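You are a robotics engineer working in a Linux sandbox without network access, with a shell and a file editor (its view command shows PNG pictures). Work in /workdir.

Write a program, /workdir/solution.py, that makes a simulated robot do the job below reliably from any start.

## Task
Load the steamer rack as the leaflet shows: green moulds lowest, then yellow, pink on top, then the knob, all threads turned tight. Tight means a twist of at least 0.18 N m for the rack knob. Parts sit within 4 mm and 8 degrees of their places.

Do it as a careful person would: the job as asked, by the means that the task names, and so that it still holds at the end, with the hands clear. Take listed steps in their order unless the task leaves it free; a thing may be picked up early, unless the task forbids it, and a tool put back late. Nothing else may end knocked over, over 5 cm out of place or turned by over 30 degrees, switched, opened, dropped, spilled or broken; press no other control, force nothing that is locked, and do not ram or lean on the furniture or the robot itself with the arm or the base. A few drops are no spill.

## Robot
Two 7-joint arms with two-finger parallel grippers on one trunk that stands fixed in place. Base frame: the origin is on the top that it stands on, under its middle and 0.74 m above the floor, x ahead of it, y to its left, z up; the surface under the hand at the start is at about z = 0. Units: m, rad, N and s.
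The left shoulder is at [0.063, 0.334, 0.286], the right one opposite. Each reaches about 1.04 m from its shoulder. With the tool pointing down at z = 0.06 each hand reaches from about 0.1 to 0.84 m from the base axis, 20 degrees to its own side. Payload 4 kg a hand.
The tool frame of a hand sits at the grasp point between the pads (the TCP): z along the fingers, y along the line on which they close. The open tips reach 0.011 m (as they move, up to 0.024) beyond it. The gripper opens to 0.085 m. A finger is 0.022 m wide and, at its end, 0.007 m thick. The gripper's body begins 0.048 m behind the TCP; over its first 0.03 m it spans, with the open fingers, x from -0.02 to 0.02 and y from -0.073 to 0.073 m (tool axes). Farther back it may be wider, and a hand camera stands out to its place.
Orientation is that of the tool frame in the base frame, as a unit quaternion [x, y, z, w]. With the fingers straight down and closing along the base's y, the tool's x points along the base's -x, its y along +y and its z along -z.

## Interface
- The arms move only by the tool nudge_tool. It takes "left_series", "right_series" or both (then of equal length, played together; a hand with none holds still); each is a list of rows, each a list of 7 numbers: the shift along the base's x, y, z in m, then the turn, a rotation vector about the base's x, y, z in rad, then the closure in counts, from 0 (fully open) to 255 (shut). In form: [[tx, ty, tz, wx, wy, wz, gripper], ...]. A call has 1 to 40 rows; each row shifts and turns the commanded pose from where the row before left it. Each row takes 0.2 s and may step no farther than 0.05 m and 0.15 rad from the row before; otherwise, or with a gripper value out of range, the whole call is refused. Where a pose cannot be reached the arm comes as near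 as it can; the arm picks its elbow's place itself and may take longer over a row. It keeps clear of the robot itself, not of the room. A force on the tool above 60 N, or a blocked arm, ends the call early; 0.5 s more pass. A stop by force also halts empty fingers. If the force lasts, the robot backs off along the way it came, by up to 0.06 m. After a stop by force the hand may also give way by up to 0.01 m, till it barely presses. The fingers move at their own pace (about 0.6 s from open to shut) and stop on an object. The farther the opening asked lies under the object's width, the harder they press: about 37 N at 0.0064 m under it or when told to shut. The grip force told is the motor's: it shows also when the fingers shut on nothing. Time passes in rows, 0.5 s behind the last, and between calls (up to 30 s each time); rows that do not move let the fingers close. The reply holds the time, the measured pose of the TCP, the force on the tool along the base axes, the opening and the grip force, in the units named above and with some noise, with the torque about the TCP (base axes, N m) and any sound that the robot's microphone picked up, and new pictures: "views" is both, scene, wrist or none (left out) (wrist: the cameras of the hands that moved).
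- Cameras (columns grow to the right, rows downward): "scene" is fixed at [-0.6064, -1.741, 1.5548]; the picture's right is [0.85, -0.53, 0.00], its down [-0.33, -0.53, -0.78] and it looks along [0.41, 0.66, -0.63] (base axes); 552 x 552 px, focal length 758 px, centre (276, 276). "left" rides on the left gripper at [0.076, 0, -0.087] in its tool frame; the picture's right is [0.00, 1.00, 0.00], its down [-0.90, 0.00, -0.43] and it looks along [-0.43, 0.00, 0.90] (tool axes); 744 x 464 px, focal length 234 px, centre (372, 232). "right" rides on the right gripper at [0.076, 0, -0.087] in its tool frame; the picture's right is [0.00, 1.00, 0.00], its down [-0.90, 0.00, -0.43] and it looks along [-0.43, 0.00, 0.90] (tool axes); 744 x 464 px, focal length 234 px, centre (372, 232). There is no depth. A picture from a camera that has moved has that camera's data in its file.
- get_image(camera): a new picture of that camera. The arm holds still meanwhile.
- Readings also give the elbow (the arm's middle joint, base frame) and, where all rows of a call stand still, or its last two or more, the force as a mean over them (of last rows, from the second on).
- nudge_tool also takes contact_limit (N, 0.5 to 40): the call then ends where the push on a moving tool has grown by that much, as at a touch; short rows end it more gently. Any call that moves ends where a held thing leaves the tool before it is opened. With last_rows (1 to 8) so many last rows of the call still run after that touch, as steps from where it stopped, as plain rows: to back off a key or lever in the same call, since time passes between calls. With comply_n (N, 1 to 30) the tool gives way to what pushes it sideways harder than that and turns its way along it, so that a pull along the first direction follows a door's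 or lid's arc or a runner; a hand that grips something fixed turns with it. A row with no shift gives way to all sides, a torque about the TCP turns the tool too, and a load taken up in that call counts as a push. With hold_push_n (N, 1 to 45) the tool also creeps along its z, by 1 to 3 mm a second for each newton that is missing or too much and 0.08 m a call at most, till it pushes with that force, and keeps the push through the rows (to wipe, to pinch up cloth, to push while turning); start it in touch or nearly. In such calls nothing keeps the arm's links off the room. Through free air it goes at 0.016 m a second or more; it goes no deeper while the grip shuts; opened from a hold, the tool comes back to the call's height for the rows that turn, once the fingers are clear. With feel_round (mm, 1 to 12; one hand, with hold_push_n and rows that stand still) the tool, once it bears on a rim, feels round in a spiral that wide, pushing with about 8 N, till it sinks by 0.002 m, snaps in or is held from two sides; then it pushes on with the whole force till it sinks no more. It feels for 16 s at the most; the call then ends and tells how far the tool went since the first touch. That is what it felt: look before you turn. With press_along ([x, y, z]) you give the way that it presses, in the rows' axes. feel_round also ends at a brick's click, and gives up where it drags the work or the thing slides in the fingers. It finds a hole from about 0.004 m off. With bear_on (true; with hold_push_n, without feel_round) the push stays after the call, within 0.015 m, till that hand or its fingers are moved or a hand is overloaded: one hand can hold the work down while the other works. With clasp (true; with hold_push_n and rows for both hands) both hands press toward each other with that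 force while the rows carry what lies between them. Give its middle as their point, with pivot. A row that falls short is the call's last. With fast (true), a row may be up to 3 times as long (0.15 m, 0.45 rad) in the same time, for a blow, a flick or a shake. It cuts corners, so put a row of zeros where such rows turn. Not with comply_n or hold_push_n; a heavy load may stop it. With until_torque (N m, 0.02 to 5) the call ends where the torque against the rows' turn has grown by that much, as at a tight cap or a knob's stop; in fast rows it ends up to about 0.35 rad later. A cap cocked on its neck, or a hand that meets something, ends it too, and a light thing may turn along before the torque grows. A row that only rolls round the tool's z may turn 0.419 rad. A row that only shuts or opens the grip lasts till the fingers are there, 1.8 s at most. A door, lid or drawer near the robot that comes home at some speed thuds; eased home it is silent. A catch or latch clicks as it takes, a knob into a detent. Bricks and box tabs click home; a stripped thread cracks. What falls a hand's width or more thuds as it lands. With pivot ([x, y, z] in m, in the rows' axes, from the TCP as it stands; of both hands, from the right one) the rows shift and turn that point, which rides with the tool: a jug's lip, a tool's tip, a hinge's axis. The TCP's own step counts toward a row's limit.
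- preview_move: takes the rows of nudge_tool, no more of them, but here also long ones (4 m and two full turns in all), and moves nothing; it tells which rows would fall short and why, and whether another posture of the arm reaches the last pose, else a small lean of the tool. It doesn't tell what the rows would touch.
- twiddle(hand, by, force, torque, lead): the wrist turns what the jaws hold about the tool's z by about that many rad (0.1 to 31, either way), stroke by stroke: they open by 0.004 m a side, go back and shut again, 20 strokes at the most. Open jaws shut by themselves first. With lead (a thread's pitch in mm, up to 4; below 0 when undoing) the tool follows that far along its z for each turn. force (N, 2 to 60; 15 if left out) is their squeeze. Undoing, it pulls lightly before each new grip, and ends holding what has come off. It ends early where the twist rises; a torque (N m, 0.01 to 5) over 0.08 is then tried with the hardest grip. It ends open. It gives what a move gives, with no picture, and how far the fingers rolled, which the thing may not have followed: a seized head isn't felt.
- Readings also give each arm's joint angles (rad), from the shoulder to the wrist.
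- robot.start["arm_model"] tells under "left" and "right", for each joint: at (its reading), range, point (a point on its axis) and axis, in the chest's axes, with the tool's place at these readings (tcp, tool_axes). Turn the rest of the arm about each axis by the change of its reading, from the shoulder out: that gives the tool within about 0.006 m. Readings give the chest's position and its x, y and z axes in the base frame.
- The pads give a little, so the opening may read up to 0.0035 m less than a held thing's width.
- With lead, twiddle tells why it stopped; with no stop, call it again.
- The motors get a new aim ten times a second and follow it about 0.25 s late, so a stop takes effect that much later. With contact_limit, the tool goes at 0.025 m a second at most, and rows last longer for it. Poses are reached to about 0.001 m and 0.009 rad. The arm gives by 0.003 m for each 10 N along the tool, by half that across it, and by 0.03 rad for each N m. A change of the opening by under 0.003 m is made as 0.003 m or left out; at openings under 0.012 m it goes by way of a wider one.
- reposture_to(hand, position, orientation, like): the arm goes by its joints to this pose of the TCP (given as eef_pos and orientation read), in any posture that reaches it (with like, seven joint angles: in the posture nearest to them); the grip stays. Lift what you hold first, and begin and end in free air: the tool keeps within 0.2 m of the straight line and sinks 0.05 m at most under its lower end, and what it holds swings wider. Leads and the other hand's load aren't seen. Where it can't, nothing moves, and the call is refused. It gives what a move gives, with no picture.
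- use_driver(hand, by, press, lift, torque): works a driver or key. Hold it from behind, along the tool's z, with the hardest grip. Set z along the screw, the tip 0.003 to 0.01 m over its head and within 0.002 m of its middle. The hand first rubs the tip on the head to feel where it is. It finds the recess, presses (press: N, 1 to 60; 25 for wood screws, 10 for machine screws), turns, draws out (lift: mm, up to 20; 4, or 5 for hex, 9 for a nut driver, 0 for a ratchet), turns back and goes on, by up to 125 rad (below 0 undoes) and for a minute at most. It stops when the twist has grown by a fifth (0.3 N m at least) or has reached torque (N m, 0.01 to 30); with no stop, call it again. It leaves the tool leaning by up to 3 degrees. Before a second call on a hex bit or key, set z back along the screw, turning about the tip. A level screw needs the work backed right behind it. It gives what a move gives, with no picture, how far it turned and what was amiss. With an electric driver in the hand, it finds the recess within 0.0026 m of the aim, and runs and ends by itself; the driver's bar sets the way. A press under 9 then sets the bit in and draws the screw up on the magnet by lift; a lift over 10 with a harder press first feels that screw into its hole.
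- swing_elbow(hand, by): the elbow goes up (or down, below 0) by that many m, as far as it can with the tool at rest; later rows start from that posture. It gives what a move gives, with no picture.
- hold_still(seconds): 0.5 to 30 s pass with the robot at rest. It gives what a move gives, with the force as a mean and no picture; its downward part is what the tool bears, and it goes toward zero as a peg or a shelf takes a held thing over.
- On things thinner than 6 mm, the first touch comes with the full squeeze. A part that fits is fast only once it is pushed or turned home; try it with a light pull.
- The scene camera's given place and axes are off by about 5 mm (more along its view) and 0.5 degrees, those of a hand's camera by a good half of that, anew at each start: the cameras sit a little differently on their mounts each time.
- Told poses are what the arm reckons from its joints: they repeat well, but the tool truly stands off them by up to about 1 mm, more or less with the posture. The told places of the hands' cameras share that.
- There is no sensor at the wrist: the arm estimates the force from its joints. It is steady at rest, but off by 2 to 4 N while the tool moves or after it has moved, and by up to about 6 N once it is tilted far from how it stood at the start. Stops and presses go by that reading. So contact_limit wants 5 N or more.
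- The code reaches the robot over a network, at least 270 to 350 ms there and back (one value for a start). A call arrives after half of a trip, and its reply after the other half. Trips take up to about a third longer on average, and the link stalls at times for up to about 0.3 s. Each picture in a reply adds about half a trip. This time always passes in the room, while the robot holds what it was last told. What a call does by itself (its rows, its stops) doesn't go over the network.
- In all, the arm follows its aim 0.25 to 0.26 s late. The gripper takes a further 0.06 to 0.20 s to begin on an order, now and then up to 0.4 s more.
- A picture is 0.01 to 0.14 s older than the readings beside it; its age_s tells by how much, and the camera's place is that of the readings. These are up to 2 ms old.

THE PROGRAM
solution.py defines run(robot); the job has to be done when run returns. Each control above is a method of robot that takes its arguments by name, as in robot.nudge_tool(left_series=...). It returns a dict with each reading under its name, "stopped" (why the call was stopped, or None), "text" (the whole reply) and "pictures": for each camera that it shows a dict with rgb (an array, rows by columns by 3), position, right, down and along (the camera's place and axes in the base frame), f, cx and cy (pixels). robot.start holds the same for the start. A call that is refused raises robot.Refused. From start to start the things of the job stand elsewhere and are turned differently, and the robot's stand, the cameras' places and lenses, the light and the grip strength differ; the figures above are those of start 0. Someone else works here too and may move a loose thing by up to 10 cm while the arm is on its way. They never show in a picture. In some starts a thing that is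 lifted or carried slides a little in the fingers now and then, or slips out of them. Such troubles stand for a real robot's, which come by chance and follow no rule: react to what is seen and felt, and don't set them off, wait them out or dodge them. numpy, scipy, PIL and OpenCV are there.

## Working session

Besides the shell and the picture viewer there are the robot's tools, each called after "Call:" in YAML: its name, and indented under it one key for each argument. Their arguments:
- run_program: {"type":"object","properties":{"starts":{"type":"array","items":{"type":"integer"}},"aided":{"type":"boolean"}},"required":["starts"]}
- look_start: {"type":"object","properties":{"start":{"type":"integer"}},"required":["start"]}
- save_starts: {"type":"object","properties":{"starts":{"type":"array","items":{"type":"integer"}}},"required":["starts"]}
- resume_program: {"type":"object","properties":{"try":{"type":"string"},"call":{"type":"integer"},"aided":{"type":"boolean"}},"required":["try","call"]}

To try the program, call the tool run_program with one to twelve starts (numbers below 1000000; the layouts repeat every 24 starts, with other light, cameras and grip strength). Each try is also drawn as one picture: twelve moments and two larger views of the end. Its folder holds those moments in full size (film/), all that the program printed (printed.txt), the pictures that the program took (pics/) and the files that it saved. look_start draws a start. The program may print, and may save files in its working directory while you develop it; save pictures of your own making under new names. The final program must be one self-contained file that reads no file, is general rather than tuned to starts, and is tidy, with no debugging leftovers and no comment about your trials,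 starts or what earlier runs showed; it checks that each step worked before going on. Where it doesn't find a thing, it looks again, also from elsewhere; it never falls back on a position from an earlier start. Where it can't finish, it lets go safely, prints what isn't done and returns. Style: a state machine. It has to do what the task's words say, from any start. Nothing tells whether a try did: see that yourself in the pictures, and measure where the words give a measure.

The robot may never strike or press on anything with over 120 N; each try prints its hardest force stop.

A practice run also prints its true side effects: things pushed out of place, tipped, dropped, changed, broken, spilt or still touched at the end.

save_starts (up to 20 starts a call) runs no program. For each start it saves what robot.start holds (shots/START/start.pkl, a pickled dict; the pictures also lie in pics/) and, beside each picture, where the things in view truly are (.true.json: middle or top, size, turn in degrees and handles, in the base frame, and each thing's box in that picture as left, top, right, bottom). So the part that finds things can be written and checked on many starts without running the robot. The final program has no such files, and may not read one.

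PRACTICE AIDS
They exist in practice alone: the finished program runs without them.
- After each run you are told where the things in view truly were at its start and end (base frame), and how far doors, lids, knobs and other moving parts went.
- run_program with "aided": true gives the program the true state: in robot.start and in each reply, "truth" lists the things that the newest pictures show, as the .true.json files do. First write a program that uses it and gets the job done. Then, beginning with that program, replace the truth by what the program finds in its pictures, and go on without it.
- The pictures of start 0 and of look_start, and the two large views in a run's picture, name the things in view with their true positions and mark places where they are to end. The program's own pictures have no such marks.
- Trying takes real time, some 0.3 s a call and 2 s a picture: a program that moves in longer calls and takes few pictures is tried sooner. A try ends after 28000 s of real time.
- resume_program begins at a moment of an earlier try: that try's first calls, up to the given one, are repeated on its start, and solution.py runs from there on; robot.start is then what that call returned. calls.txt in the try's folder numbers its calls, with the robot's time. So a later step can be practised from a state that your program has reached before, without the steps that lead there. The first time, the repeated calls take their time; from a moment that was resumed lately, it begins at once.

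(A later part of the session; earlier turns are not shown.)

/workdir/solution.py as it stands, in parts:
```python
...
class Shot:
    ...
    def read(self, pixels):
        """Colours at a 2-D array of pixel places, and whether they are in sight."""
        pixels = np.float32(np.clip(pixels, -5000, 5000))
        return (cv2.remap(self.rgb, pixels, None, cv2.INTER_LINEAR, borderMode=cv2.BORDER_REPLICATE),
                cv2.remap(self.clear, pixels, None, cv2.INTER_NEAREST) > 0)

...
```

```bash
cd /workdir; cp -r src dev/src_v7; cat dev/dbg.py; cat dev/e15.py; cat dev/par.sh; cat dev/show.py
```

```text
# ---- development harness
import pickle as _pk, time as _tm, traceback as _tb
_LOG = open("log.txt", "w")
def L(*a):
    print(*a, file=_LOG, flush=True)
np.set_printoptions(precision=4, suppress=True, linewidth=200)
_N = [0, 0]; _SEEN = []; _JOB = [None]
def _shot(self):
    r = self.robot.get_image(camera=self.side); p = r["pictures"][self.side]; _N[0] += 1; _N[1] += 1
    job = _JOB[0]
    d = dict(side=self.side, picture=p, truth=r.get("truth"), mount=self.mount, readings={k: v for k, v in self.readings.items() if k not in ("pictures", "truth", "arm_model")}, state=getattr(job, "_state", ""))
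    for k in ("loose", "rack"): d[k] = [(q.kind, q.xy, q.base, q.yaw, q.colour) for q in getattr(job, k)]
    d["foot"] = job.foot and job.foot.xy
    T = job.transfer
    if T: d["move"] = dict(part=(T.part.kind, T.part.xy, T.part.base, T.part.yaw, T.part.colour), goal=(T.goal.kind, T.goal.xy, T.goal.base, T.goal.yaw, T.goal.colour), pick=T.pick)
    _pk.dump(d, open(f"s{_N[0]:03d}.pkl", "wb")); L(f"  #{_N[1]} shot s{_N[0]:03d}", self.side)
    if r.get("truth"):
        for t in r["truth"]:
            if t["name"].split()[-1] in RADIUS and t["centre"][2] < 0.03 or t["name"].endswith("foot"):
                if not any(n == t["name"] and length(np.array(c[:2]) - t["centre"][:2]) < 0.004 for n, c in _SEEN):
                    if job.foot is not None: L("    TRUTH NEW PLACE", t["name"], t["centre"], t.get("yaw"), t.get("tilt"))
                    _SEEN.append((t["name"], t["centre"]))
    if r.get("truth") and job.foot is not None:
        L("    truth near rack:", [(t["name"].split()[0][:3] + t["name"].split()[-1][:2], t["centre"], t.get("yaw"), t.get("tilt")) for t in r["truth"] if length(np.array(t.get("centre", [9, 9])[:2]) - job.foot.xy) < 0.08][-4:])
    return Shot(self, p)
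Arm.shot = _shot
_call = Arm.call
def _c(self, control, **a):
    _call(self, control, **a); r = self.readings; _N[1] += 1
    rows = a.get(self.side + "_series")
    L(f"  #{_N[1]} t{r['t']} {self.side[0]} {len(rows) if rows else 'other'} {({k: v for k, v in a.items() if 'series' not in k and k not in ('position', 'orientation', 'like', 'hand')})} pos {self.position} F {r[self.side + '_contact_force']} M {r[self.side + '_moment']} open {self.opening} grip {r[self.side + '_finger_force']} q {self.q.round(2)} stop {r['stopped']}",
      [l for l in r["text"].split("\n") if not l.startswith(("left_", "right_", "t:", "chest", "truth", "left joints allow", "right joints allow"))][:4] or "")
    _QS.append((_N[1], self.side, self.q))
    return r["stopped"]
_QS = []
Arm.call = _c
_fit = fit
def fit(shots, parts, *a, **k):
    before = [np.r_[p.xy, p.base] for p in parts]; m = _fit(shots, parts, *a, **k)
    if len(parts) == 1: L(f"  fit {parts[0].name} n{len(shots)} -> {parts[0].xy} base {parts[0].base:.4f} yaw {math.degrees(parts[0].yaw):.1f} d {((np.r_[parts[0].xy, parts[0].base] - before[0]) * 1000).round(1)} match {m.round(2)}")
    else: L(f"  fit {len(parts)} parts match {m.round(2)} mount {(shots[0].arm.mount * 1000).round(1)}")
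    return m
def _wrap(name):
    f = getattr(Job, name)
    def g(self):
        _JOB[0] = self; self._state = name; t = _tm.process_time(); L(f"== {name} (rack {len(self.rack)})")
        try: n = f(self)
        except Exception as e:
            L("!! ", name, repr(e))
            if not isinstance(e, Trouble): L(_tb.format_exc())
            raise
        if name == "choose" and n == self.approach: T = self.transfer; L(f"  plan {T.arm.side} {T.part.name} {T.part.xy} -> {T.goal.xy} az {np.degrees(T.pick[3]):.0f}->{np.degrees(T.place[3]):.0f} tilt {np.degrees(T.pick[4]):.0f} cost {self.way.cost:.2f} legs {len(self.way.legs)} cpu {_tm.process_time() - t:.1f}")
        if name == "survey": L("  parts", [(p.name, p.xy.round(4).tolist()) for p in [self.foot] + self.loose if p])
        return n
    g.__name__ = name
    setattr(Job, name, g)
for _n, _f in list(vars(Job).items()):
    if callable(_f) and _n in ("survey", "choose", "approach", "grasp", "carry", "align", "seat", "release", "check", "tighten", "screw", "recover", "finish", "give_up", "put_back", "unscrew", "search", "set_down"): _wrap(_n)

_sr = sight_rod
def sight_rod(shot, xy, *a):
    r = _sr(shot, xy, *a); L("  rod", r, ((r - xy) * 1000).round(1)); return r
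_nt = Job.notice
def _notice(self, shot):
    c = _nt(self, shot)
    if c: L("  NOTICED", [(p.name, p.xy.round(3).tolist()) for p in [self.foot] + self.loose])
    return c
Job.notice = _notice

_sd = sight_disc
def sight_disc(shot, disc, *a):
    r = _sd(shot, disc, *a); L("  disc", disc.kind, None if r is None else (((r.xy - disc.xy) * 1000).round(1), round(math.degrees(r.yaw - disc.yaw), 1))); return r
_print = print
def print(*a, **k):
    _print(*a, **k)
    if "file" not in k: _print("PRINT", *a, file=_LOG, flush=True)
_sf = Job.sight_loose
def _sight_loose(self, shot, part):
    r = _sf(self, shot, part)
    if part.name in self.fallen: L("  LOOSE", part.name, part.xy, round(math.degrees(part.tip)), round(math.degrees(part.yaw)), "->", r and (r.xy, round(math.degrees(r.tip)), round(math.degrees(r.yaw))))
    return r
Job.sight_loose = _sight_loose
_ff = find_fallen
def find_fallen(shot, name):
    r = _ff(shot, name); L("  FALLEN", name, r and (r.xy, round(math.degrees(r.tip)), round(math.degrees(r.yaw)))); return r

def lay(job, part, tip):
    arms = [job.arms[s] for s in (("right", "left") if part.kind == "mould" else ("left", "right"))]
    arms[1].park(job.posts())
    global look_pose
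    lp = look_pose; look_pose = lambda p, g: raised(g, .08)
    try:
        job.way = job.direct(arms[:1], [part], [replace(s, tip=tip) for s in [part, *job.stops(part)]], 30)
        if not job.way: print("no way", part.name); return False
        job.transfer = job.way.aim.purpose
        job.sight_loose = lambda shot, p: p
        job.notice = lambda shot: False
        job.approach(); job.grasp(); job.carry(); job.set_down()
    finally:
        job.__dict__.pop("notice", None); job.__dict__.pop("sight_loose", None); look_pose = lp
    job.search()
    print("laid", [(p.name, p.xy.round(3), round(math.degrees(p.tip)), round(math.degrees(p.yaw))) for p in job.loose if p.name == part.name])
    return True

_survey = Job.survey
def survey(job):
    _survey(job); job.search()
    for name in ("knob", "spacer", "green mould", "yellow mould"):
        for part in sorted((p for p in job.loose if p.name == name), key=lambda p: -p.xy[0]):
            try:
                if lay(job, part, math.pi / 2): break
            except Trouble as e:
                print("trouble", part.name, e); job.let_go(); job.search()
    for part in [p for p in job.loose if p.name in ("yellow mould", "knob") and p.lying]:
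        part.yaw += math.pi
        try:
            if not lay(job, part, math.pi): part.yaw -= math.pi
        except Trouble as e:
            print("trouble", part.name, e); job.let_go(); job.search()
    return job.search
Job.survey = survey
#!/bin/bash
# par.sh out args... : dry runs on two cores
export OMP_NUM_THREADS=1; out=$1; shift; printf '%s\n' "$@" | xargs -P2 -n1 timeout ${TMO:-280} python3 /workdir/dev/sim.py > $out 2>&1; sort -n $out
import sys,pickle,numpy as np,cv2,glob
# show.py cols scale [run/]n[:box] ...   run like 014_start1
cols=int(sys.argv[1]); sc=float(sys.argv[2]); ims=[]; box=None
for a in sys.argv[3:]:
    if '/' in a: d,a=a.split('/'); d=glob.glob(f'/workdir/runs/{d.replace("s","_start")}')[0]
    n,*b=a.split(':'); im=np.asarray(pickle.load(open(f'{d}/s{int(n):03d}.pkl','rb'))['picture']['rgb'])[...,::-1]
    if b: box=list(map(int,b[0].split(',')))
    if box: im=im[box[1]:box[3],box[0]:box[2]]
    im=cv2.resize(im,None,fx=sc,fy=sc,interpolation=cv2.INTER_CUBIC if sc>1 else cv2.INTER_AREA); cv2.putText(im,d.split('start')[1]+'/'+n,(3,14),0,.5,(255,255,0)); ims.append(im)
while len(ims)%cols: ims.append(ims[0]*0)
cv2.imwrite('/workdir/pics/z.png',np.vstack([np.hstack(ims[i:i+cols]) for i in range(0,len(ims),cols)]))
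```

```bash
cd /workdir; ls runs/037_start70 runs/037_start70/film; cat summ2.py; tail -60 runs/037_start95/log.txt | cut -c1-260
```

```text
runs/037_start70:
calls.txt
film
film.png
log.txt
pics
printed.txt
s001.pkl
s002.pkl
s003.pkl
s004.pkl
s005.pkl
s006.pkl
s007.pkl
s008.pkl
s009.pkl
s010.pkl
s011.pkl
s012.pkl
s013.pkl
s014.pkl
s015.pkl
s016.pkl
s017.pkl
s018.pkl
s019.pkl
s020.pkl
s021.pkl
s022.pkl
s023.pkl
s024.pkl
s025.pkl
s026.pkl
s027.pkl
s028.pkl
s029.pkl
s030.pkl
s031.pkl
s032.pkl
s033.pkl
s034.pkl
s035.pkl
s036.pkl
s037.pkl
s038.pkl
s039.pkl
s040.pkl
s041.pkl
s042.pkl
s043.pkl
s044.pkl
s045.pkl
s046.pkl
s047.pkl
s048.pkl
s049.pkl
s050.pkl
s051.pkl
s052.pkl
s053.pkl
s054.pkl
s055.pkl
s056.pkl
s057.pkl
s058.pkl
s059.pkl
s060.pkl
s061.pkl
s062.pkl
s063.pkl
solution.py

runs/037_start70/film:
00_0s.png
01_24s.png
02_67s.png
03_95s.png
04_151s.png
05_193s.png
06_271s.png
07_337s.png
08_464s.png
09_579s.png
10_855s.png
11_913s.png
import json,pickle,numpy as np
for s in range(24):
    T={}
    for c in ['scene','left','right']:
        d=json.load(open(f'shots/{s}/pics/000_{c}.true.json'))
        for t in d['things']: T[(t['name'],tuple(t['centre']))]=t
    st=pickle.load(open(f'shots/{s}/start.pkl','rb'))
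    print('==',s,'L',st['left_eef_pos'],'R',st['right_eef_pos'])
    g={}
    for t in T.values(): g.setdefault(t['name'],[]).append(t)
    o=''
    for n in sorted(g):
        o+=' '+n.replace(' cake mould','').replace('steamer ','').replace('rack ','')+':'+''.join('(%d,%d%s)'%(t['centre'][0]*1000,t['centre'][1]*1000,'^' if t['foot_top_z'][0]>0.002 else '')+('T' if t['tilt'] else '') for t in g[n])
    print('  ',o, set((t['name'],tuple(t['size'])) for t in T.values() if tuple(t['size']) not in [(0.052, 0.052, 0.034),(0.038, 0.038, 0.04),(0.022, 0.021, 0.026),(0.151, 0.151, 0.02),(0.14, 0.14, 0.162)]) or '')
  #342 t830.4 l 1 {} pos [ 0.4249 -0.0265  0.1971] F [0.3, -0.9, 1.2] M [-0.05, 0.27, -0.03] open 0.0376 grip 30.0 q [ 1.05  0.59  0.47  1.46 -0.28  1.16 -0.8 ] stop None 
  #343 t836.8 l 26 {'until_torque': 0.55} pos [ 0.4256 -0.0262  0.1967] F [3.6, -0.3, 0.3] M [0.18, 0.24, 0.17] open 0.0376 grip 30.5 q [ 0.73  0.57 -0.06  1.44  0.03  1.14  1.15] stop None 
  #344 t838.3 l 1 {} pos [ 0.4247 -0.0267  0.1965] F [0.3, -2.6, 1.0] M [0.43, 0.09, 0.08] open 0.0536 grip 0.1 q [ 0.73  0.57 -0.06  1.45  0.03  1.12  1.14] stop None 
  #345 t839.3 l 1 {} pos [ 0.4247 -0.0267  0.1965] F [0.3, -2.6, 1.0] M [0.42, 0.09, 0.07] open 0.0536 grip 0.0 q [ 0.73  0.57 -0.06  1.45  0.03  1.12  1.14] stop None 
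  #346 t845.4 l 26 {} pos [ 0.425  -0.0258  0.196 ] F [0.5, -2.1, 0.4] M [0.34, 0.13, 0.0] open 0.0536 grip 0.0 q [ 1.05  0.59  0.47  1.47 -0.28  1.15 -0.8 ] stop None 
  #347 t846.9 l 1 {} pos [ 0.4251 -0.0262  0.1962] F [0.3, -2.2, 0.7] M [0.35, 0.15, 0.03] open 0.0376 grip 31.2 q [ 1.05  0.59  0.47  1.46 -0.28  1.15 -0.8 ] stop None 
  #348 t853.6 l 26 {'until_torque': 0.55} pos [ 0.4255 -0.026   0.1956] F [1.0, -2.7, 1.6] M [0.3, 0.3, 0.15] open 0.0376 grip 31.0 q [ 0.73  0.57 -0.06  1.44  0.03  1.13  1.14] stop None 
  #349 t855.8 l 1 {} pos [ 0.4255 -0.026   0.1964] F [1.9, -3.0, 1.9] M [0.49, 0.43, 0.04] open 0.0536 grip 0.1 q [ 0.73  0.57 -0.06  1.44  0.03  1.13  1.15] stop None 
  #350 t856.9 l 1 {} pos [ 0.4255 -0.026   0.1955] F [1.9, -2.8, 2.3] M [0.42, 0.45, 0.01] open 0.0536 grip 0.0 q [ 0.73  0.57 -0.06  1.44  0.03  1.13  1.15] stop None 
  #351 t862.9 l 26 {} pos [ 0.4247 -0.026   0.195 ] F [-0.1, -3.2, 1.2] M [0.39, 0.12, -0.02] open 0.0536 grip 0.1 q [ 1.05  0.59  0.47  1.46 -0.28  1.16 -0.79] stop None 
  #352 t864.4 l 1 {} pos [ 0.4249 -0.0263  0.1955] F [-0.3, -2.9, 1.6] M [0.31, 0.07, -0.07] open 0.0376 grip 31.2 q [ 1.05  0.59  0.47  1.46 -0.28  1.16 -0.79] stop None 
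  #353 t870.4 l 26 {'until_torque': 0.55} pos [ 0.4254 -0.0258  0.1949] F [4.5, -0.5, 1.8] M [0.35, 0.63, 0.11] open 0.0376 grip 31.2 q [ 0.72  0.57 -0.09  1.44  0.05  1.13  1.13] stop None 
  #354 t871.7 l 1 {} pos [ 0.4247 -0.0265  0.196 ] F [0.6, -1.9, 1.8] M [0.13, 0.22, -0.02] open 0.0536 grip 0.0 q [ 0.72  0.57 -0.09  1.44  0.05  1.13  1.13] stop None 
  #355 t872.7 l 1 {} pos [ 0.4248 -0.0264  0.1949] F [0.1, -1.6, 2.0] M [0.09, 0.09, 0.0] open 0.0536 grip 0.0 q [ 0.72  0.57 -0.09  1.44  0.05  1.13  1.13] stop None 
  #356 t878.8 l 26 {} pos [ 0.4246 -0.0258  0.1946] F [0.6, -2.0, 1.2] M [0.27, 0.19, -0.02] open 0.0536 grip 0.2 q [ 1.06  0.59  0.48  1.47 -0.29  1.15 -0.78] stop None 
  #357 t880.2 l 1 {} pos [ 0.4247 -0.0261  0.1949] F [1.0, -1.3, 1.6] M [0.18, 0.28, -0.09] open 0.0376 grip 30.7 q [ 1.06  0.59  0.48  1.47 -0.29  1.15 -0.79] stop None 
  #358 t886.3 l 26 {'until_torque': 0.55} pos [ 0.4256 -0.0258  0.1943] F [3.6, 0.1, 1.6] M [0.28, 0.44, 0.06] open 0.0376 grip 31.0 q [ 0.72  0.57 -0.08  1.44  0.04  1.13  1.14] stop None 
  #359 t887.5 l 1 {} pos [ 0.4252 -0.0264  0.1954] F [0.6, -1.7, 2.3] M [0.14, 0.2, 0.01] open 0.0536 grip 0.2 q [ 0.72  0.57 -0.08  1.44  0.04  1.13  1.14] stop None 
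  #360 t888.5 l 1 {} pos [ 0.4252 -0.0264  0.1953] F [0.5, -1.7, 2.3] M [0.15, 0.2, 0.0] open 0.0536 grip 0.2 q [ 0.72  0.57 -0.08  1.44  0.04  1.13  1.14] stop None 
  #361 t894.6 l 26 {} pos [ 0.4245 -0.0264  0.1948] F [0.8, -2.2, 2.6] M [0.32, 0.14, 0.02] open 0.0536 grip 0.1 q [ 1.07  0.59  0.49  1.47 -0.29  1.15 -0.79] stop None 
  #362 t896.1 l 1 {} pos [ 0.4245 -0.0262  0.1949] F [0.6, -1.8, 3.1] M [0.39, 0.12, 0.0] open 0.0376 grip 30.4 q [ 1.07  0.59  0.49  1.47 -0.29  1.15 -0.79] stop None 
  #363 t901.3 l 22 {'until_torque': 0.55} pos [ 0.4254 -0.0255  0.1945] F [1.7, 0.3, 0.8] M [0.22, 0.12, -0.05] open 0.0376 grip 30.9 q [ 0.78  0.57  0.02  1.45 -0.01  1.13  0.86] stop None 
== tighten (rack 14)
  #364 t902.7 l 1 {} pos [ 0.4244 -0.0262  0.1943] F [0.5, -2.2, 0.9] M [0.35, 0.13, -0.11] open 0.0536 grip 0.0 q [ 0.78  0.56  0.02  1.46 -0.01  1.12  0.86] stop None 
  #365 t903.8 l 1 {} pos [ 0.4245 -0.0262  0.1943] F [0.5, -2.2, 0.9] M [0.37, 0.14, -0.11] open 0.0536 grip 0.0 q [ 0.78  0.56  0.02  1.46 -0.01  1.12  0.86] stop None 
  #366 t907.8 l 16 {} pos [ 0.4244 -0.0263  0.1944] F [0.3, -1.8, 0.1] M [0.24, 0.13, -0.13] open 0.0536 grip 0.1 q [ 0.99  0.58  0.36  1.46 -0.22  1.14 -0.35] stop None 
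  #367 t909.3 l 1 {} pos [ 0.4245 -0.026   0.1946] F [0.5, -1.4, 0.7] M [0.38, 0.09, -0.12] open 0.038 grip 30.5 q [ 0.99  0.58  0.36  1.46 -0.22  1.14 -0.35] stop None 
  #368 t922.1 l 38 {'hold_push_n': 14, 'until_torque': 0.45} pos [ 0.4247 -0.0258  0.1944] F [-2.7, 0.4, 13.8] M [0.45, 0.25, 0.16] open 0.038 grip 30.4 q [ 0.92  0.57  0.24  1.46 -0.14  1.12  0.04] stop None 
  #369 t923.8 l 1 {} pos [ 0.4247 -0.0259  0.1943] F [0.1, -2.6, 1.1] M [0.33, 0.17, 0.12] open 0.0536 grip 0.0 q [ 0.92  0.57  0.24  1.46 -0.14  1.12  0.04] stop None 
  #370 t924.9 l 1 {} pos [ 0.4247 -0.0258  0.1944] F [0.0, -2.7, 1.1] M [0.33, 0.15, 0.13] open 0.0536 grip 0.0 q [ 0.92  0.57  0.24  1.46 -0.14  1.12  0.04] stop None 
== screw (rack 14)
== tighten (rack 14)
  #371 t925.9 l 1 {} pos [ 0.4247 -0.0258  0.1944] F [0.0, -2.6, 1.1] M [0.34, 0.17, 0.14] open 0.0536 grip 0.1 q [ 0.92  0.57  0.24  1.46 -0.14  1.12  0.04] stop None 
  #372 t926.9 l 1 {} pos [ 0.4259 -0.0265  0.1933] F [0.4, -3.0, 0.6] M [0.51, 0.06, 0.05] open 0.0536 grip 0.1 q [ 0.92  0.58  0.24  1.45 -0.14  1.13  0.04] stop None 
  #373 t929.0 l 6 {} pos [ 0.4252 -0.0265  0.1939] F [1.2, -2.0, 1.2] M [0.18, 0.32, 0.13] open 0.0536 grip 0.1 q [ 0.98  0.58  0.34  1.46 -0.2   1.14 -0.36] stop None 
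  #374 t930.4 l 1 {} pos [ 0.4253 -0.0264  0.1938] F [1.3, -1.7, 1.6] M [0.22, 0.35, 0.11] open 0.0376 grip 30.9 q [ 0.98  0.58  0.34  1.46 -0.2   1.14 -0.36] stop None 
  #375 t940.9 l 38 {'hold_push_n': 14, 'until_torque': 0.45} pos [ 0.4254 -0.0265  0.1936] F [-1.8, -0.6, 13.0] M [0.43, 0.36, 0.22] open 0.0376 grip 30.9 q [ 0.9   0.57  0.22  1.46 -0.13  1.13  0.02] stop None 
  #376 t942.7 l 1 {} pos [ 0.4254 -0.0264  0.1935] F [1.3, -3.7, 0.8] M [0.53, 0.14, 0.05] open 0.0532 grip 0.1 q [ 0.9   0.57  0.22  1.46 -0.13  1.13  0.02] stop None 
  #377 t943.7 l 1 {} pos [ 0.4254 -0.0264  0.1936] F [0.8, -3.9, 1.4] M [0.5, 0.11, 0.08] open 0.0532 grip 0.3 q [ 0.9   0.57  0.21  1.46 -0.13  1.13  0.03] stop None 
== screw (rack 14)
== tighten (rack 14)
  #378 t944.8 l 1 {} pos [ 0.4254 -0.0264  0.1936] F [0.8, -3.9, 1.3] M [0.51, 0.11, 0.07] open 0.0532 grip 0.1 q [ 0.9   0.57  0.21  1.46 -0.13  1.13  0.03] stop None 
  #379 t945.8 l 1 {} pos [ 0.4246 -0.0255  0.1936] F [2.1, -3.7, 2.1] M [0.51, 0.22, 0.01] open 0.0532 grip 0.0 q [ 0.9   0.57  0.21  1.45 -0.13  1.14  0.03] stop None 
  #380 t947.9 l 6 {} pos [ 0.4253 -0.0255  0.1934] F [-0.7, -1.6, 0.9] M [0.22, -0.06, 0.08] open 0.0536 grip 0.1 q [ 0.96  0.58  0.31  1.46 -0.19  1.14 -0.36] stop None 
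  #381 t949.3 l 1 {} pos [ 0.4253 -0.0263  0.1941] F [-0.9, -3.9, 1.0] M [0.14, -0.01, 0.0] open 0.038 grip 31.3 q [ 0.96  0.58  0.31  1.46 -0.19  1.14 -0.36] stop None 
  #382 t954.7 l 38 {'hold_push_n': 14, 'until_torque': 0.45} pos [ 0.4256 -0.0262  0.1939] F [-1.4, -3.1, 1.0] M [0.27, -0.04, 0.13] open 0.038 grip 30.9 q [ 0.93  0.57  0.27  1.46 -0.17  1.13 -0.24] stop stopped in row 16 (left hand): the torque grew by the a
  #383 t955.9 l 1 {} pos [ 0.4256 -0.0261  0.1937] F [-1.0, -1.6, 0.6] M [0.26, 0.02, 0.12] open 0.0532 grip 0.0 q [ 0.93  0.57  0.27  1.46 -0.17  1.13 -0.24] stop None 
  #384 t956.9 l 1 {} pos [ 0.4256 -0.0262  0.1939] F [-1.1, -1.6, 0.6] M [0.22, 0.0, 0.1] open 0.0532 grip 0.0 q [ 0.93  0.57  0.27  1.46 -0.17  1.13 -0.24] stop None 
  #385 t958.0 l 1 {} pos [ 0.4256 -0.0262  0.1938] F [-1.0, -1.6, 0.6] M [0.23, 0.01, 0.14] open 0.0532 grip 0.0 q [ 0.93  0.57  0.27  1.46 -0.17  1.13 -0.24] stop None 
  #386 t959.2 l 2 {} pos [ 0.4254 -0.026   0.194 ] F [0.2, -1.0, 1.2] M [0.09, 0.09, -0.11] open 0.0536 grip 0.0 q [ 0.96  0.57  0.31  1.46 -0.18  1.13 -0.37] stop None 
  #387 t960.6 l 1 {} pos [ 0.4253 -0.0263  0.1939] F [-0.1, -2.2, 1.0] M [0.1, 0.07, -0.16] open 0.0376 grip 30.9 q [ 0.96  0.57  0.31  1.46 -0.18  1.13 -0.37] stop None 
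  #388 t965.4 l 38 {'hold_push_n': 14, 'until_torque': 0.45} pos [ 0.4254 -0.0263  0.1938] F [-0.3, -2.7, 0.6] M [0.29, 0.05, -0.17] open 0.038 grip 31.2 q [ 0.95  0.57  0.29  1.46 -0.17  1.12 -0.32] stop stopped in row 11 (left hand): the torque grew by the a
  #389 t966.8 l 1 {} pos [ 0.4254 -0.0263  0.1937] F [0.0, -1.6, 0.2] M [0.26, 0.06, -0.08] open 0.0536 grip 0.0 q [ 0.95  0.57  0.29  1.46 -0.17  1.12 -0.32] stop None 
== release (rack 14)
  #390 t967.9 l 1 {} pos [ 0.4254 -0.0263  0.1938] F [0.0, -1.5, 0.3] M [0.23, 0.06, -0.07] open 0.0536 grip 0.0 q [ 0.95  0.57  0.29  1.46 -0.17  1.12 -0.32] stop None 
  #391 t969.5 l 4 {} pos [ 0.4259 -0.0258  0.2535] F [-0.1, -1.4, 0.4] M [0.07, 0.1, -0.02] open 0.0536 grip 0.1 q [ 0.94  0.52  0.29  1.35 -0.15  1.29 -0.34] stop None 
== choose (rack 15)
== finish (rack 15)
PRINT The rack is loaded and its knob is tight.
  #392 t974.0 l 18 {} pos [0.3397 0.2902 0.217 ] F [2.1, -2.9, 0.3] M [0.44, 0.33, -0.01] open 0.0536 grip 0.0 q [ 0.62  0.05  0.51  2.14 -0.03  0.96 -0.42] stop None 
```

```bash
cd /workdir; cat src/*.py dev/dbg.py > solution.py; python3 -c "import ast;ast.parse(open('solution.py').read())"
```

```text
(no output)
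```

Call:
run_program:
  starts: [70]
  aided: true

```text
start 70: the program ran to its end; ended at 1121 s after 444 calls; force stops 0; side effects: none; picture: runs/038_start70/film.png
truly, at the start (base frame, m): steamer rack foot middle [0.418, -0.011, 0.081], turned 104.0 degrees; steamer plate middle [0.284, 0.373, 0.014], turned -92.0 degrees; green cake mould middle [0.358, -0.24, 0.021], turned -90.0 degrees; green cake mould middle [0.28, -0.162, 0.021], turned -90.0 degrees; green cake mould middle [0.436, -0.318, 0.021], turned -90.0 degrees; rack spacer middle [0.463, 0.389, 0.017], turned -23.0 degrees; steamer plate middle [0.28, 0.209, 0.014], turned -92.0 degrees; yellow cake mould middle [0.28, -0.318, 0.021], turned -90.0 degrees; yellow cake mould middle [0.358, -0.162, 0.021], turned -90.0 degrees; yellow cake mould middle [0.436, -0.24, 0.021], turned -90.0 degrees; rack spacer middle [0.484, 0.436, 0.017], turned 118.0 degrees; steamer plate middle [0.423, 0.287, 0.014], turned -92.0 degrees; pink cake mould middle [0.166, -0.319, 0.017], turned 97.0 degrees; pink cake mould middle [0.358, -0.318, 0.021], turned -90.0 degrees; pink cake mould middle [0.436, -0.162, 0.021], turned -90.0 degrees; rack knob middle [0.434, 0.166, 0.024], turned -92.0 degrees
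truly, at the end (base frame, m): steamer rack foot middle [0.419, -0.011, 0.081], turned 104.0 degrees; steamer plate middle [0.419, -0.011, 0.136], turned 146.0 degrees; steamer plate middle [0.42, -0.011, 0.044], turned 148.0 degrees; steamer plate middle [0.419, -0.011, 0.09], turned 147.0 degrees; pink cake mould middle [0.393, -0.049, 0.128], turned 107.0 degrees; pink cake mould middle [0.464, -0.014, 0.128], turned -63.0 degrees; pink cake mould middle [0.398, 0.029, 0.128], turned -64.0 degrees; rack knob middle [0.419, -0.011, 0.166], turned -40.0 degrees; rack tray middle [0.352, 0.289, 0.007], turned -92.0 degrees; red tea towel middle [0.347, -0.475, 0.018], its own corners [[0.403, -0.417, 0.001], [0.441, -0.461, 0.001], [0.25, -0.561, 0.001], [0.279, -0.359, 0.01]], 24% lying open
grasp: the green mould is not in the fingers
carry: the right hand did not arrive: stopped in row 6 (right hand): the held thing left the tool; the commanded pose is now the measured one
seat: the knob did not go down to its place: stopped in row 2 (left hand): the force on the tool changed by as much as was asked; the commanded pose now lies on the row's line, as far along as the tool got
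The rack is loaded and its knob is tight.
```

```bash
cd /workdir; grep -E "^PRINT|^!!|FALLEN|LOOSE|  plan " runs/038_start70/log.txt | cut -c1-200; grep -n -B22 -A12 '^!!  seat' runs/038_start70/log.txt | cut -c1-330
```

```text
  plan left plate [0.2783 0.2093] -> [ 0.4171 -0.0102] az -75->-193 tilt 38 cost 0.76 legs 5 cpu 3.7
  plan right green mould [ 0.2797 -0.1625] -> [ 0.3939 -0.0508] az -45->-90 tilt 30 cost 2.50 legs 5 cpu 3.0
!!  grasp Trouble('the green mould is not in the fingers')
PRINT grasp: the green mould is not in the fingers
  FALLEN green mould None
  plan right green mould [ 0.2757 -0.2237] -> [ 0.3939 -0.0508] az -45->-90 tilt 30 cost 1.74 legs 2 cpu 1.6
  LOOSE green mould [ 0.2757 -0.2241] 0 0 -> (array([ 0.2757, -0.2243]), 0, 0)
  plan right green mould [ 0.3574 -0.2408] -> [0.3948 0.0282] az 105->165 tilt 10 cost 0.83 legs 6 cpu 2.9
  LOOSE green mould [ 0.3571 -0.2391] 0 0 -> (array([ 0.3575, -0.2393]), 0, 0)
  plan right green mould [ 0.4351 -0.3188] -> [ 0.4634 -0.0114] az 120->315 tilt 10 cost 0.66 legs 3 cpu 0.7
  LOOSE green mould [ 0.4351 -0.3188] 0 0 -> (array([ 0.4356, -0.3179]), 0, 0)
  plan left spacer [0.4619 0.3904] -> [ 0.4168 -0.0102] az -120->-165 tilt 38 cost 0.65 legs 2 cpu 0.5
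  plan left plate [0.4214 0.2874] -> [ 0.4153 -0.01  ] az -120->-240 tilt 38 cost 0.69 legs 3 cpu 0.3
  plan right yellow mould [ 0.2793 -0.3185] -> [ 0.4626 -0.0109] az -30->-0 tilt 20 cost 0.40 legs 4 cpu 1.1
  plan right yellow mould [ 0.3577 -0.1626] -> [0.3961 0.0294] az -60->-45 tilt 10 cost 0.35 legs 2 cpu 0.9
  plan right yellow mould [ 0.4354 -0.2409] -> [ 0.3947 -0.0511] az -90->-75 tilt 10 cost 0.25 legs 3 cpu 0.4
  plan left spacer [0.4831 0.4381] -> [ 0.4163 -0.0103] az -105->-165 tilt 38 cost 0.93 legs 2 cpu 0.6
  plan left plate [0.2827 0.3733] -> [ 0.4167 -0.0104] az -75->-195 tilt 38 cost 0.80 legs 3 cpu 0.4
  plan right pink mould [ 0.1665 -0.3164] -> [0.395  0.0296] az -15->-45 tilt 40 cost 0.68 legs 5 cpu 1.6
!!  carry Trouble('the right hand did not arrive: stopped in row 6 (right hand): the held thing left the tool; the commanded pose is now the measured one')
PRINT carry: the right hand did not arrive: stopped in row 6 (right hand): the held thing left the tool; the commanded pose is now the measured one
  plan right pink mould [ 0.1973 -0.2633] -> [ 0.3928 -0.05  ] az 15->30 tilt 30 cost 0.98 legs 2 cpu 1.2
  LOOSE pink mould [ 0.1979 -0.2628] 0 0 -> (array([ 0.1978, -0.2628]), 0, 0)
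  plan right pink mould [ 0.3572 -0.3189] -> [ 0.4649 -0.0127] az -30->-0 tilt 10 cost 0.54 legs 3 cpu 1.0
  LOOSE pink mould [ 0.3582 -0.3187] 0 0 -> (array([ 0.3583, -0.3189]), 0, 0)
  plan right pink mould [ 0.4356 -0.1628] -> [0.3962 0.0289] az -60->-30 tilt 10 cost 0.26 legs 2 cpu 0.4
  LOOSE pink mould [ 0.4361 -0.1632] 0 0 -> (array([ 0.4362, -0.1631]), 0, 0)
  plan left knob [0.4325 0.167 ] -> [ 0.4167 -0.0103] az 150->135 tilt 0 cost 0.38 legs 3 cpu 0.6
!!  seat Trouble("the knob did not go down to its place: stopped in row 2 (left hand): the force on the tool changed by as much as was asked; the commanded pose now lies on the row's line, as far alon
PRINT seat: the knob did not go down to its place: stopped in row 2 (left hand): the force on the tool changed by as much as was asked; the commanded pose now lies on the row's line, as far along as t
  plan left knob [0.4252 0.1752] -> [ 0.4167 -0.0105] az 30->105 tilt 0 cost 0.45 legs 2 cpu 0.4
PRINT The rack is loaded and its knob is tight.
709-  fit knob n4 -> [0.432 0.167] base 0.0040 yaw 0.0 d [0.  0.  0.2] match [0.67]
710-  fit knob n1 -> [0.432  0.1669] base 0.0040 yaw 0.0 d [-0.  -0.1  0. ] match [0.71]
711-== grasp (rack 14)
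712-  #292 t694.1 l 5 {} pos [0.4299 0.1682 0.0766] F [1.6, 0.5, 1.6] M [0.05, 0.28, 0.2] open 0.0532 grip 0.1 q [ 0.33  0.56 -0.11  1.96  0.1   0.62  0.02] stop None 
713-  #293 t695.9 l 2 {'contact_limit': 8} pos [0.4308 0.168  0.0514] F [1.4, 1.3, 1.6] M [0.04, 0.1, 0.07] open 0.0532 grip 0.1 q [ 0.34  0.62 -0.1   1.98  0.11  0.55  0.01] stop None 
714-  #294 t697.4 l 1 {} pos [0.4309 0.1678 0.0516] F [1.4, 1.5, 1.8] M [-0.01, 0.11, 0.07] open 0.0376 grip 28.7 q [ 0.34  0.62 -0.1   1.98  0.11  0.55  0.01] stop None 
715-== carry (rack 14)
716-  #295 t698.9 l 3 {} pos [0.4313 0.1683 0.0615] F [1.5, 1.2, -0.8] M [-0.1, 0.04, -0.01] open 0.0376 grip 29.3 q [ 0.33  0.6  -0.11  1.97  0.11  0.58  0.02] stop None 
717-  #296 t700.3 l 3 {} pos [0.4318 0.1683 0.1174] F [1.1, 1.7, -0.5] M [-0.12, 0.19, -0.07] open 0.0376 grip 28.9 q [ 0.31  0.48 -0.13  1.92  0.09  0.74  0.04] stop None 
718-  #297 t703.8 l 13 {} pos [ 0.4152 -0.0099  0.234 ] F [1.0, 2.3, 0.4] M [-0.05, 0.16, 0.07] open 0.0376 grip 29.2 q [ 0.61  0.5  -0.24  1.44  0.12  1.2  -0.08] stop None 
719-== align (rack 14)
720-  #298 t705.5 l 4 {} pos [0.3615 0.0446 0.2345] F [2.9, 0.2, 1.4] M [0.06, 0.39, -0.08] open 0.0376 grip 29.1 q [ 0.56  0.34 -0.26  1.71  0.1   1.1  -0.06] stop None 
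721-  #299 shot s057 left
722-    truth near rack: [('pinmo', [0.395, -0.051, 0.128], 110.0, 0), ('pinmo', [0.463, -0.011, 0.128], -59.0, 0), ('pinmo', [0.395, 0.028, 0.128], -60.0, 0), ('rackn', [0.364, 0.043, 0.203], -108.0, 0)]
723-  fit knob n1 -> [0.3674 0.0342] base 0.1955 yaw -15.0 d [ 4.8 -9.3  8.6] match [0.38]
724-  fit plate n1 -> [ 0.4173 -0.0105] base 0.1260 yaw 6.7 d [-1.3  1.3  0. ] match [0.43]
725-  fit plate n1 -> [ 0.417  -0.0106] base 0.1260 yaw -0.6 d [-0.4 -0.1  0. ] match [0.63]
726-  disc plate (array([-1.6,  1.2]), 0.2)
727-  rod [ 0.4167 -0.0105] [ 0.  -0.2]
728-  #300 t707.8 l 4 {} pos [ 0.4116 -0.0009  0.2344] F [0.5, 1.9, 1.8] M [-0.17, -0.04, 0.11] open 0.0376 grip 28.3 q [ 0.6   0.49 -0.24  1.47  0.12  1.2  -0.07] stop None 
729-== seat (rack 14)
730-  #301 t710.0 l 2 {'contact_limit': 8} pos [ 0.4103 -0.      0.2132] F [1.5, 0.9, 2.9] M [0.09, 0.19, 0.07] open 0.0376 grip 29.2 q [ 0.6   0.5  -0.24  1.52  0.13  1.14 -0.08] stop stopped in row 2 (left hand): the force on the tool changed by as much as was asked; the commanded pose now lies on the row's line, as far along 
731:!!  seat Trouble("the knob did not go down to its place: stopped in row 2 (left hand): the force on the tool changed by as much as was asked; the commanded pose now lies on the row's line, as far along as the tool got")
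732-PRINT seat: the knob did not go down to its place: stopped in row 2 (left hand): the force on the tool changed by as much as was asked; the commanded pose now lies on the row's line, as far along as the tool got
733-== recover (rack 14)
734-== put_back (rack 14)
735-  #302 t713.7 l 14 {} pos [0.4326 0.1676 0.1171] F [1.5, 0.3, 2.2] M [0.08, 0.02, 0.12] open 0.0376 grip 28.8 q [ 0.3   0.49 -0.14  1.91  0.09  0.75  0.03] stop None 
736-  #303 t714.7 l 1 {} pos [0.4239 0.1753 0.118 ] F [3.9, 0.7, 0.8] M [0.03, 0.43, 0.05] open 0.0376 grip 29.1 q [ 0.29  0.47 -0.14  1.95  0.09  0.73  0.04] stop None 
737-  #304 t718.5 l 4 {'contact_limit': 8} pos [0.4234 0.1753 0.0557] F [1.8, 1.0, 3.4] M [-0.13, 0.19, 0.0] open 0.0376 grip 28.5 q [ 0.32  0.6  -0.11  2.01  0.11  0.55  0.02] stop stopped in row 4 (left hand): the force on the tool changed by as much as was asked; the commanded pose now lies on the row's line, as far along as 
738-  #305 t719.9 l 1 {} pos [0.4243 0.1758 0.0555] F [1.4, 0.8, 2.3] M [-0.11, 0.13, -0.04] open 0.0536 grip 0.0 q [ 0.31  0.6  -0.11  2.    0.11  0.55  0.02] stop None 
739-  #306 t722.5 l 3 {'contact_limit': 15} pos [0.4238 0.1755 0.0999] F [2.0, 1.1, 0.7] M [-0.02, 0.22, -0.08] open 0.0536 grip 0.2 q [ 0.31  0.5  -0.12  1.97  0.1   0.67  0.02] stop None 
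740-== search (rack 14)
741-  #307 shot s058 left
742-    TRUTH NEW PLACE rack knob [0.427, 0.174, 0.024] -93.0 0
743-    truth near rack: [('stepl', [0.418, -0.011, 0.09], 148.0, 0), ('pinmo', [0.395, -0.051, 0.128], 110.0, 0), ('pinmo', [0.463, -0.011, 0.128], -59.0, 0), ('pinmo', [0.395, 0.028, 0.128], -60.0, 0)]
```

View /workdir/runs/038_start70/film.png

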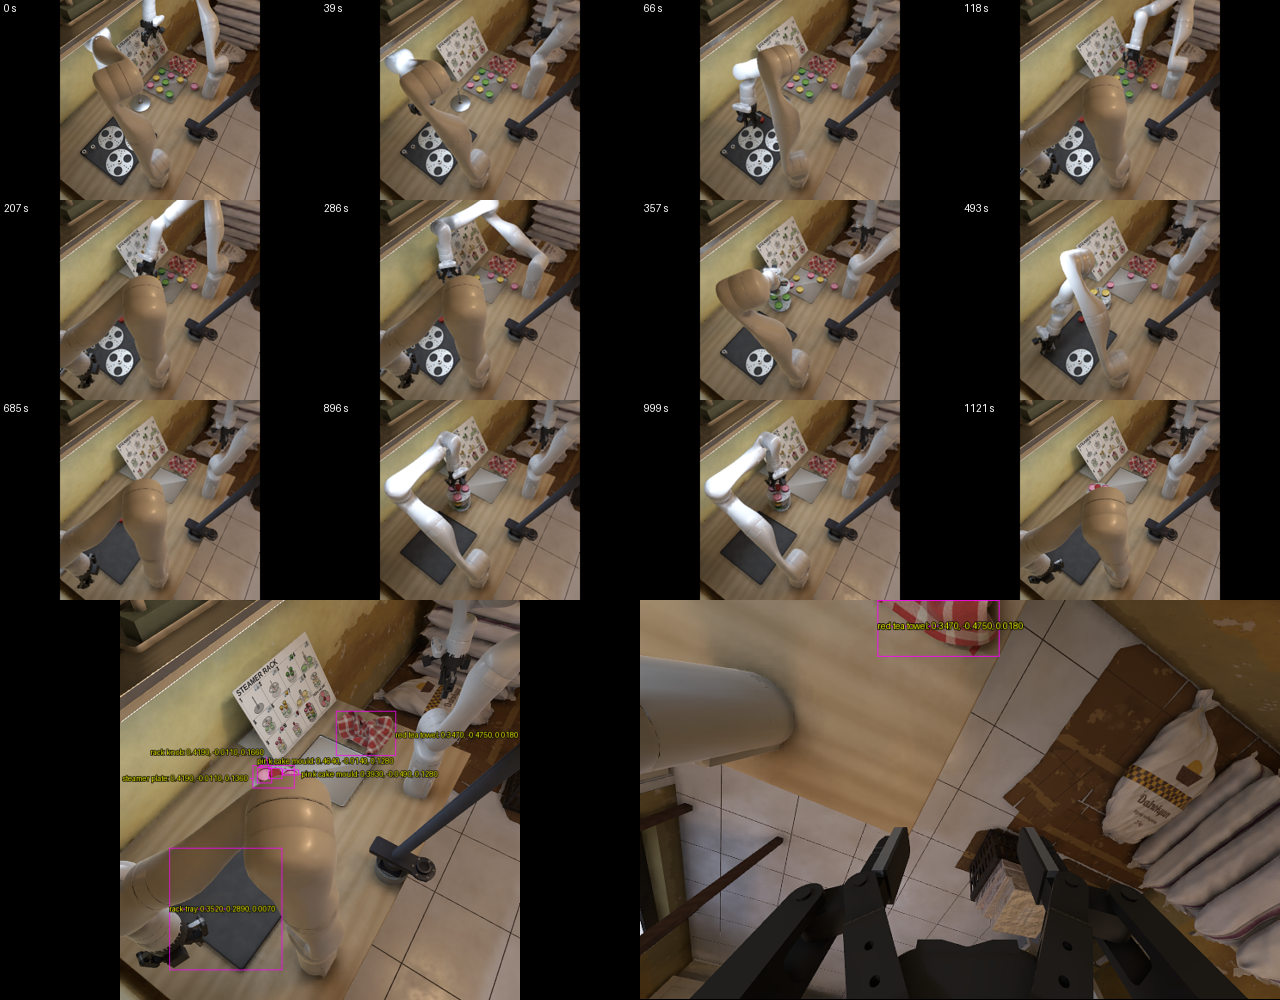

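```bash
cd /workdir; export OMP_NUM_THREADS=1; rm -f pics/z.png; python3 dev/show.py 2 2 038s70/57:222,130,522,400 60 ; cat dev/off.py; cat dev/t_held.py | head -40; grep -h -A3 "^== align (rack 14)" -A6 runs/0{24,29,36,37,38}*/log.txt | grep "fit knob" | cut -c1-120
```

```text
"""offline helpers: load the sources, make arms from saved readings"""
import glob, pickle, sys, os, json, time
for f in sorted(glob.glob('/workdir/src/*.py')): exec(compile(open(f).read(), f, 'exec'))
np.set_printoptions(precision=3, suppress=True, linewidth=220)
class FakeRobot:
    class Refused(Exception): pass
    def __init__(s, n): s.start = pickle.load(open(f'/workdir/shots/{n%24}/start.pkl', 'rb'))
def make_arms(n):
    robot = FakeRobot(n); room = Room(); readings = dict(robot.start)
    arms = {s: Arm(robot, s, readings, room) for s in ("left", "right")}
    arms["left"].other, arms["right"].other = arms["right"], arms["left"]
    return arms, readings, room
KINDS = {'foot':'foot','plate':'plate','mould':'mould','spacer':'spacer','knob':'knob'}
def truth_parts(truth):
    out = []
    for t in truth:
        k = t['name'].split()[-1]
        if k in KINDS:
            c = t['centre']; col = t['name'].split()[0] if k == 'mould' else ''
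            out.append(Part(k, np.array(c[:2]), round(c[2] - HEIGHT[k] / 2, 4), math.radians(t['yaw'] + 90), col))
    return out
def merge(parts):
    out = []
    for p in parts:
        if not any(p.kind == o.kind and length(p.xy - o.xy) < 0.01 for o in out): out.append(p)
    return out
def load_survey(d):
    n = int(d.rstrip('/').split('start')[-1]); arms, readings, room = make_arms(n)
    shots = []; truth = []
    for v in pickle.load(open(d + '/survey.pkl', 'rb')):
        readings.update(v['readings']); s = Shot(arms[v['side']], v['picture']); s.i = v['i']; s.raw = v['picture']['rgb']; shots.append(s); truth += truth_parts(v['truth'] or [])
    return arms, shots, merge(truth)
def load_shot(d, n):
    k = int(d.rstrip('/').split('start')[-1]); arms, readings, room = make_arms(k)
    v = pickle.load(open(f'{d}/s{n:03d}.pkl', 'rb')); readings.update(v['readings']); arm = arms[v['side']]; arm.mount = v['mount']
    v['rack'] = [Part(*a) for a in v['rack']]; v['loose'] = [Part(*a) for a in v['loose']]
    return Shot(arm, v['picture']), v
exec(open('/workdir/dev/off.py').read())
kind=sys.argv[1]; ims=[]
for d in sys.argv[2:]:
    for f in sorted(glob.glob(d+'/s*.pkl')):
        n=int(f[-7:-4]); v=pickle.load(open(f,'rb'))
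        if v['state']!='align' or v['move']['part'][0]!=kind: continue
        shot,v=load_shot(d,n); part=Part(*v['move']['part']); pick=v['move']['pick']; hold=(np.r_[part.xy,part.base]-pick[:3])@tool_axes(pick); p=shot.arm.position+shot.arm.axes@hold
        shot.arm.aim=shot.arm.position,shot.arm.axes
        held=replace(part,xy=p[:2],base=p[2],yaw=part.yaw+wrap(shot.arm.pose[3]-pick[3])); m=measure_held(shot,held)
        c=np.int32(shot.project(np.r_[p[:2],p[2]+HEIGHT[kind]])); R=36 if kind!='knob' else 50; S=260/R/2
        im=cv2.resize(np.ascontiguousarray(np.asarray(v['picture']['rgb'])[c[1]-R:c[1]+R,c[0]-R:c[0]+R,::-1]),(260,260),interpolation=cv2.INTER_CUBIC)
        for q in shot.project(placed({**CIRCLES,**DOWN_THE_BORE}[kind],(*held.xy,held.base,held.yaw))[0]): cv2.circle(im,tuple(np.int32((q-c+R+.5)*S).tolist()),1,(0,0,255),-1)
        t=[t for t in v['truth'] or [] if t['name'].endswith(kind) and t['centre'][2]>.17]
        cv2.putText(im,f"{d[-2:]}/{n} m{m:.2f} "+(f"tilt{t[0]['tilt']} {((held.xy-t[0]['centre'][:2])*1000).round(1)}" if t else ''),(2,12),0,.42,(0,255,255)); ims.append(im)
while len(ims)%6: ims.append(ims[0]*0)
cv2.imwrite('/workdir/pics/z.png',np.vstack([np.hstack(ims[i:i+6]) for i in range(0,len(ims),6)]))
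  fit knob n1 -> [ 0.1303 -0.1722] base 0.1872 yaw 30.0 d [ 1.2 -0.2  0.2] match [0.6]
  fit knob n1 -> [ 0.1856 -0.068 ] base 0.1869 yaw -45.0 d [-0.4  0.1 -0.4] match [0.79]
  fit knob n1 -> [ 0.2764 -0.0637] base 0.1851 yaw 135.0 d [-2.   0.9 -1.7] match [0.86]
  fit knob n1 -> [0.329  0.0207] base 0.1871 yaw -15.0 d [-0.   0.7 -0.6] match [0.71]
  fit knob n1 -> [ 0.3251 -0.0071] base 0.1860 yaw 0.0 d [-0.7 -1.9 -0.4] match [0.77]
  fit knob n1 -> [ 0.295  -0.0676] base 0.1860 yaw -30.0 d [ 0.4 -0.6 -1.2] match [0.78]
  fit knob n1 -> [0.321  0.0567] base 0.1861 yaw 30.0 d [-1.1  0.8 -1.1] match [0.8]
  fit knob n1 -> [ 0.2209 -0.0588] base 0.1865 yaw -30.0 d [-1.5 -0.1 -0.2] match [0.51]
  fit knob n1 -> [ 0.2317 -0.1197] base 0.1862 yaw -15.0 d [-0.4 -0.4 -0.6] match [0.72]
  fit knob n1 -> [ 0.3523 -0.0276] base 0.1873 yaw -15.0 d [ 0.6 -1.6 -0.3] match [0.71]
  fit knob n1 -> [ 0.2896 -0.1537] base 0.1861 yaw 60.0 d [-1.   0.3 -0.9] match [0.75]
  fit knob n1 -> [0.3452 0.0545] base 0.1865 yaw 30.0 d [-0.7 -0.5 -0.5] match [0.76]
  fit knob n1 -> [0.3482 0.0474] base 0.1860 yaw -15.0 d [-0.8  0.4 -1.7] match [0.67]
  fit knob n1 -> [ 0.3393 -0.2838] base 0.1865 yaw -15.0 d [ 1.1 -1.  -0.2] match [0.62]
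  fit knob n1 -> [ 0.2481 -0.0904] base 0.1862 yaw 75.0 d [ 0.9  0.2 -0.9] match [0.74]
  fit knob n1 -> [0.3448 0.0077] base 0.1856 yaw 60.0 d [-0.2  1.  -1.9] match [0.85]
  fit knob n1 -> [ 0.2678 -0.0939] base 0.1814 yaw 120.0 d [-1.   2.1 -6. ] match [0.7]
  fit knob n1 -> [ 0.2397 -0.1647] base 0.1871 yaw -15.0 d [2.1 0.9 1. ] match [0.41]
  fit knob n1 -> [0.3029 0.0257] base 0.1862 yaw -15.0 d [-0.2  2.3 -0.7] match [0.76]
  fit knob n1 -> [0.3519 0.0497] base 0.1861 yaw -15.0 d [ 0.8  1.3 -0.9] match [0.68]
  fit knob n1 -> [0.1221 0.0413] base 0.1865 yaw 75.0 d [-1.7 -0.4 -0.3] match [0.63]
  fit knob n1 -> [ 0.2069 -0.0697] base 0.1858 yaw -30.0 d [-0.5 -0.6 -0.6] match [0.73]
  fit knob n1 -> [ 0.2105 -0.0692] base 0.1850 yaw -30.0 d [ 0.1 -1.1 -0.7] match [0.83]
  fit knob n1 -> [ 0.2254 -0.0667] base 0.1862 yaw 30.0 d [-1.7  1.4 -1.1] match [0.61]
  fit knob n1 -> [ 0.1713 -0.1376] base 0.1865 yaw 90.0 d [-0.9  1.8 -1. ] match [0.7]
  fit knob n1 -> [ 0.2548 -0.0883] base 0.1862 yaw -30.0 d [-1.2 -0.  -0.5] match [0.75]
  fit knob n1 -> [ 0.2459 -0.0867] base 0.1858 yaw 90.0 d [ 1.1 -1.5 -0.4] match [0.74]
  fit knob n1 -> [0.3295 0.0204] base 0.1856 yaw -15.0 d [-0.3  0.3 -1.1] match [0.64]
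  fit knob n1 -> [ 0.2578 -0.1308] base 0.1858 yaw -15.0 d [-0.7  0.8 -1.3] match [0.69]
  fit knob n1 -> [0.2545 0.0724] base 0.1868 yaw 75.0 d [-0.3 -0.9  0.2] match [0.74]
  fit knob n1 -> [0.3272 0.0121] base 0.1861 yaw -15.0 d [-0.4 -0.5 -0.1] match [0.78]
  fit knob n1 -> [ 0.2958 -0.0677] base 0.1852 yaw -30.0 d [ 0.7 -0.5 -0.4] match [0.73]
  fit knob n1 -> [0.1849 0.0044] base 0.1866 yaw -30.0 d [0. 0. 0.] match [0.]
  fit knob n1 -> [ 0.3514 -0.0455] base 0.1866 yaw -15.0 d [-0.4 -0.2 -0.1] match [0.85]
  fit knob n1 -> [0.3674 0.0342] base 0.1955 yaw -15.0 d [ 4.8 -9.3  8.6] match [0.38]
  fit knob n1 -> [0.396  0.0636] base 0.1868 yaw 75.0 d [-2.3  0.2  0.2] match [0.78]
```

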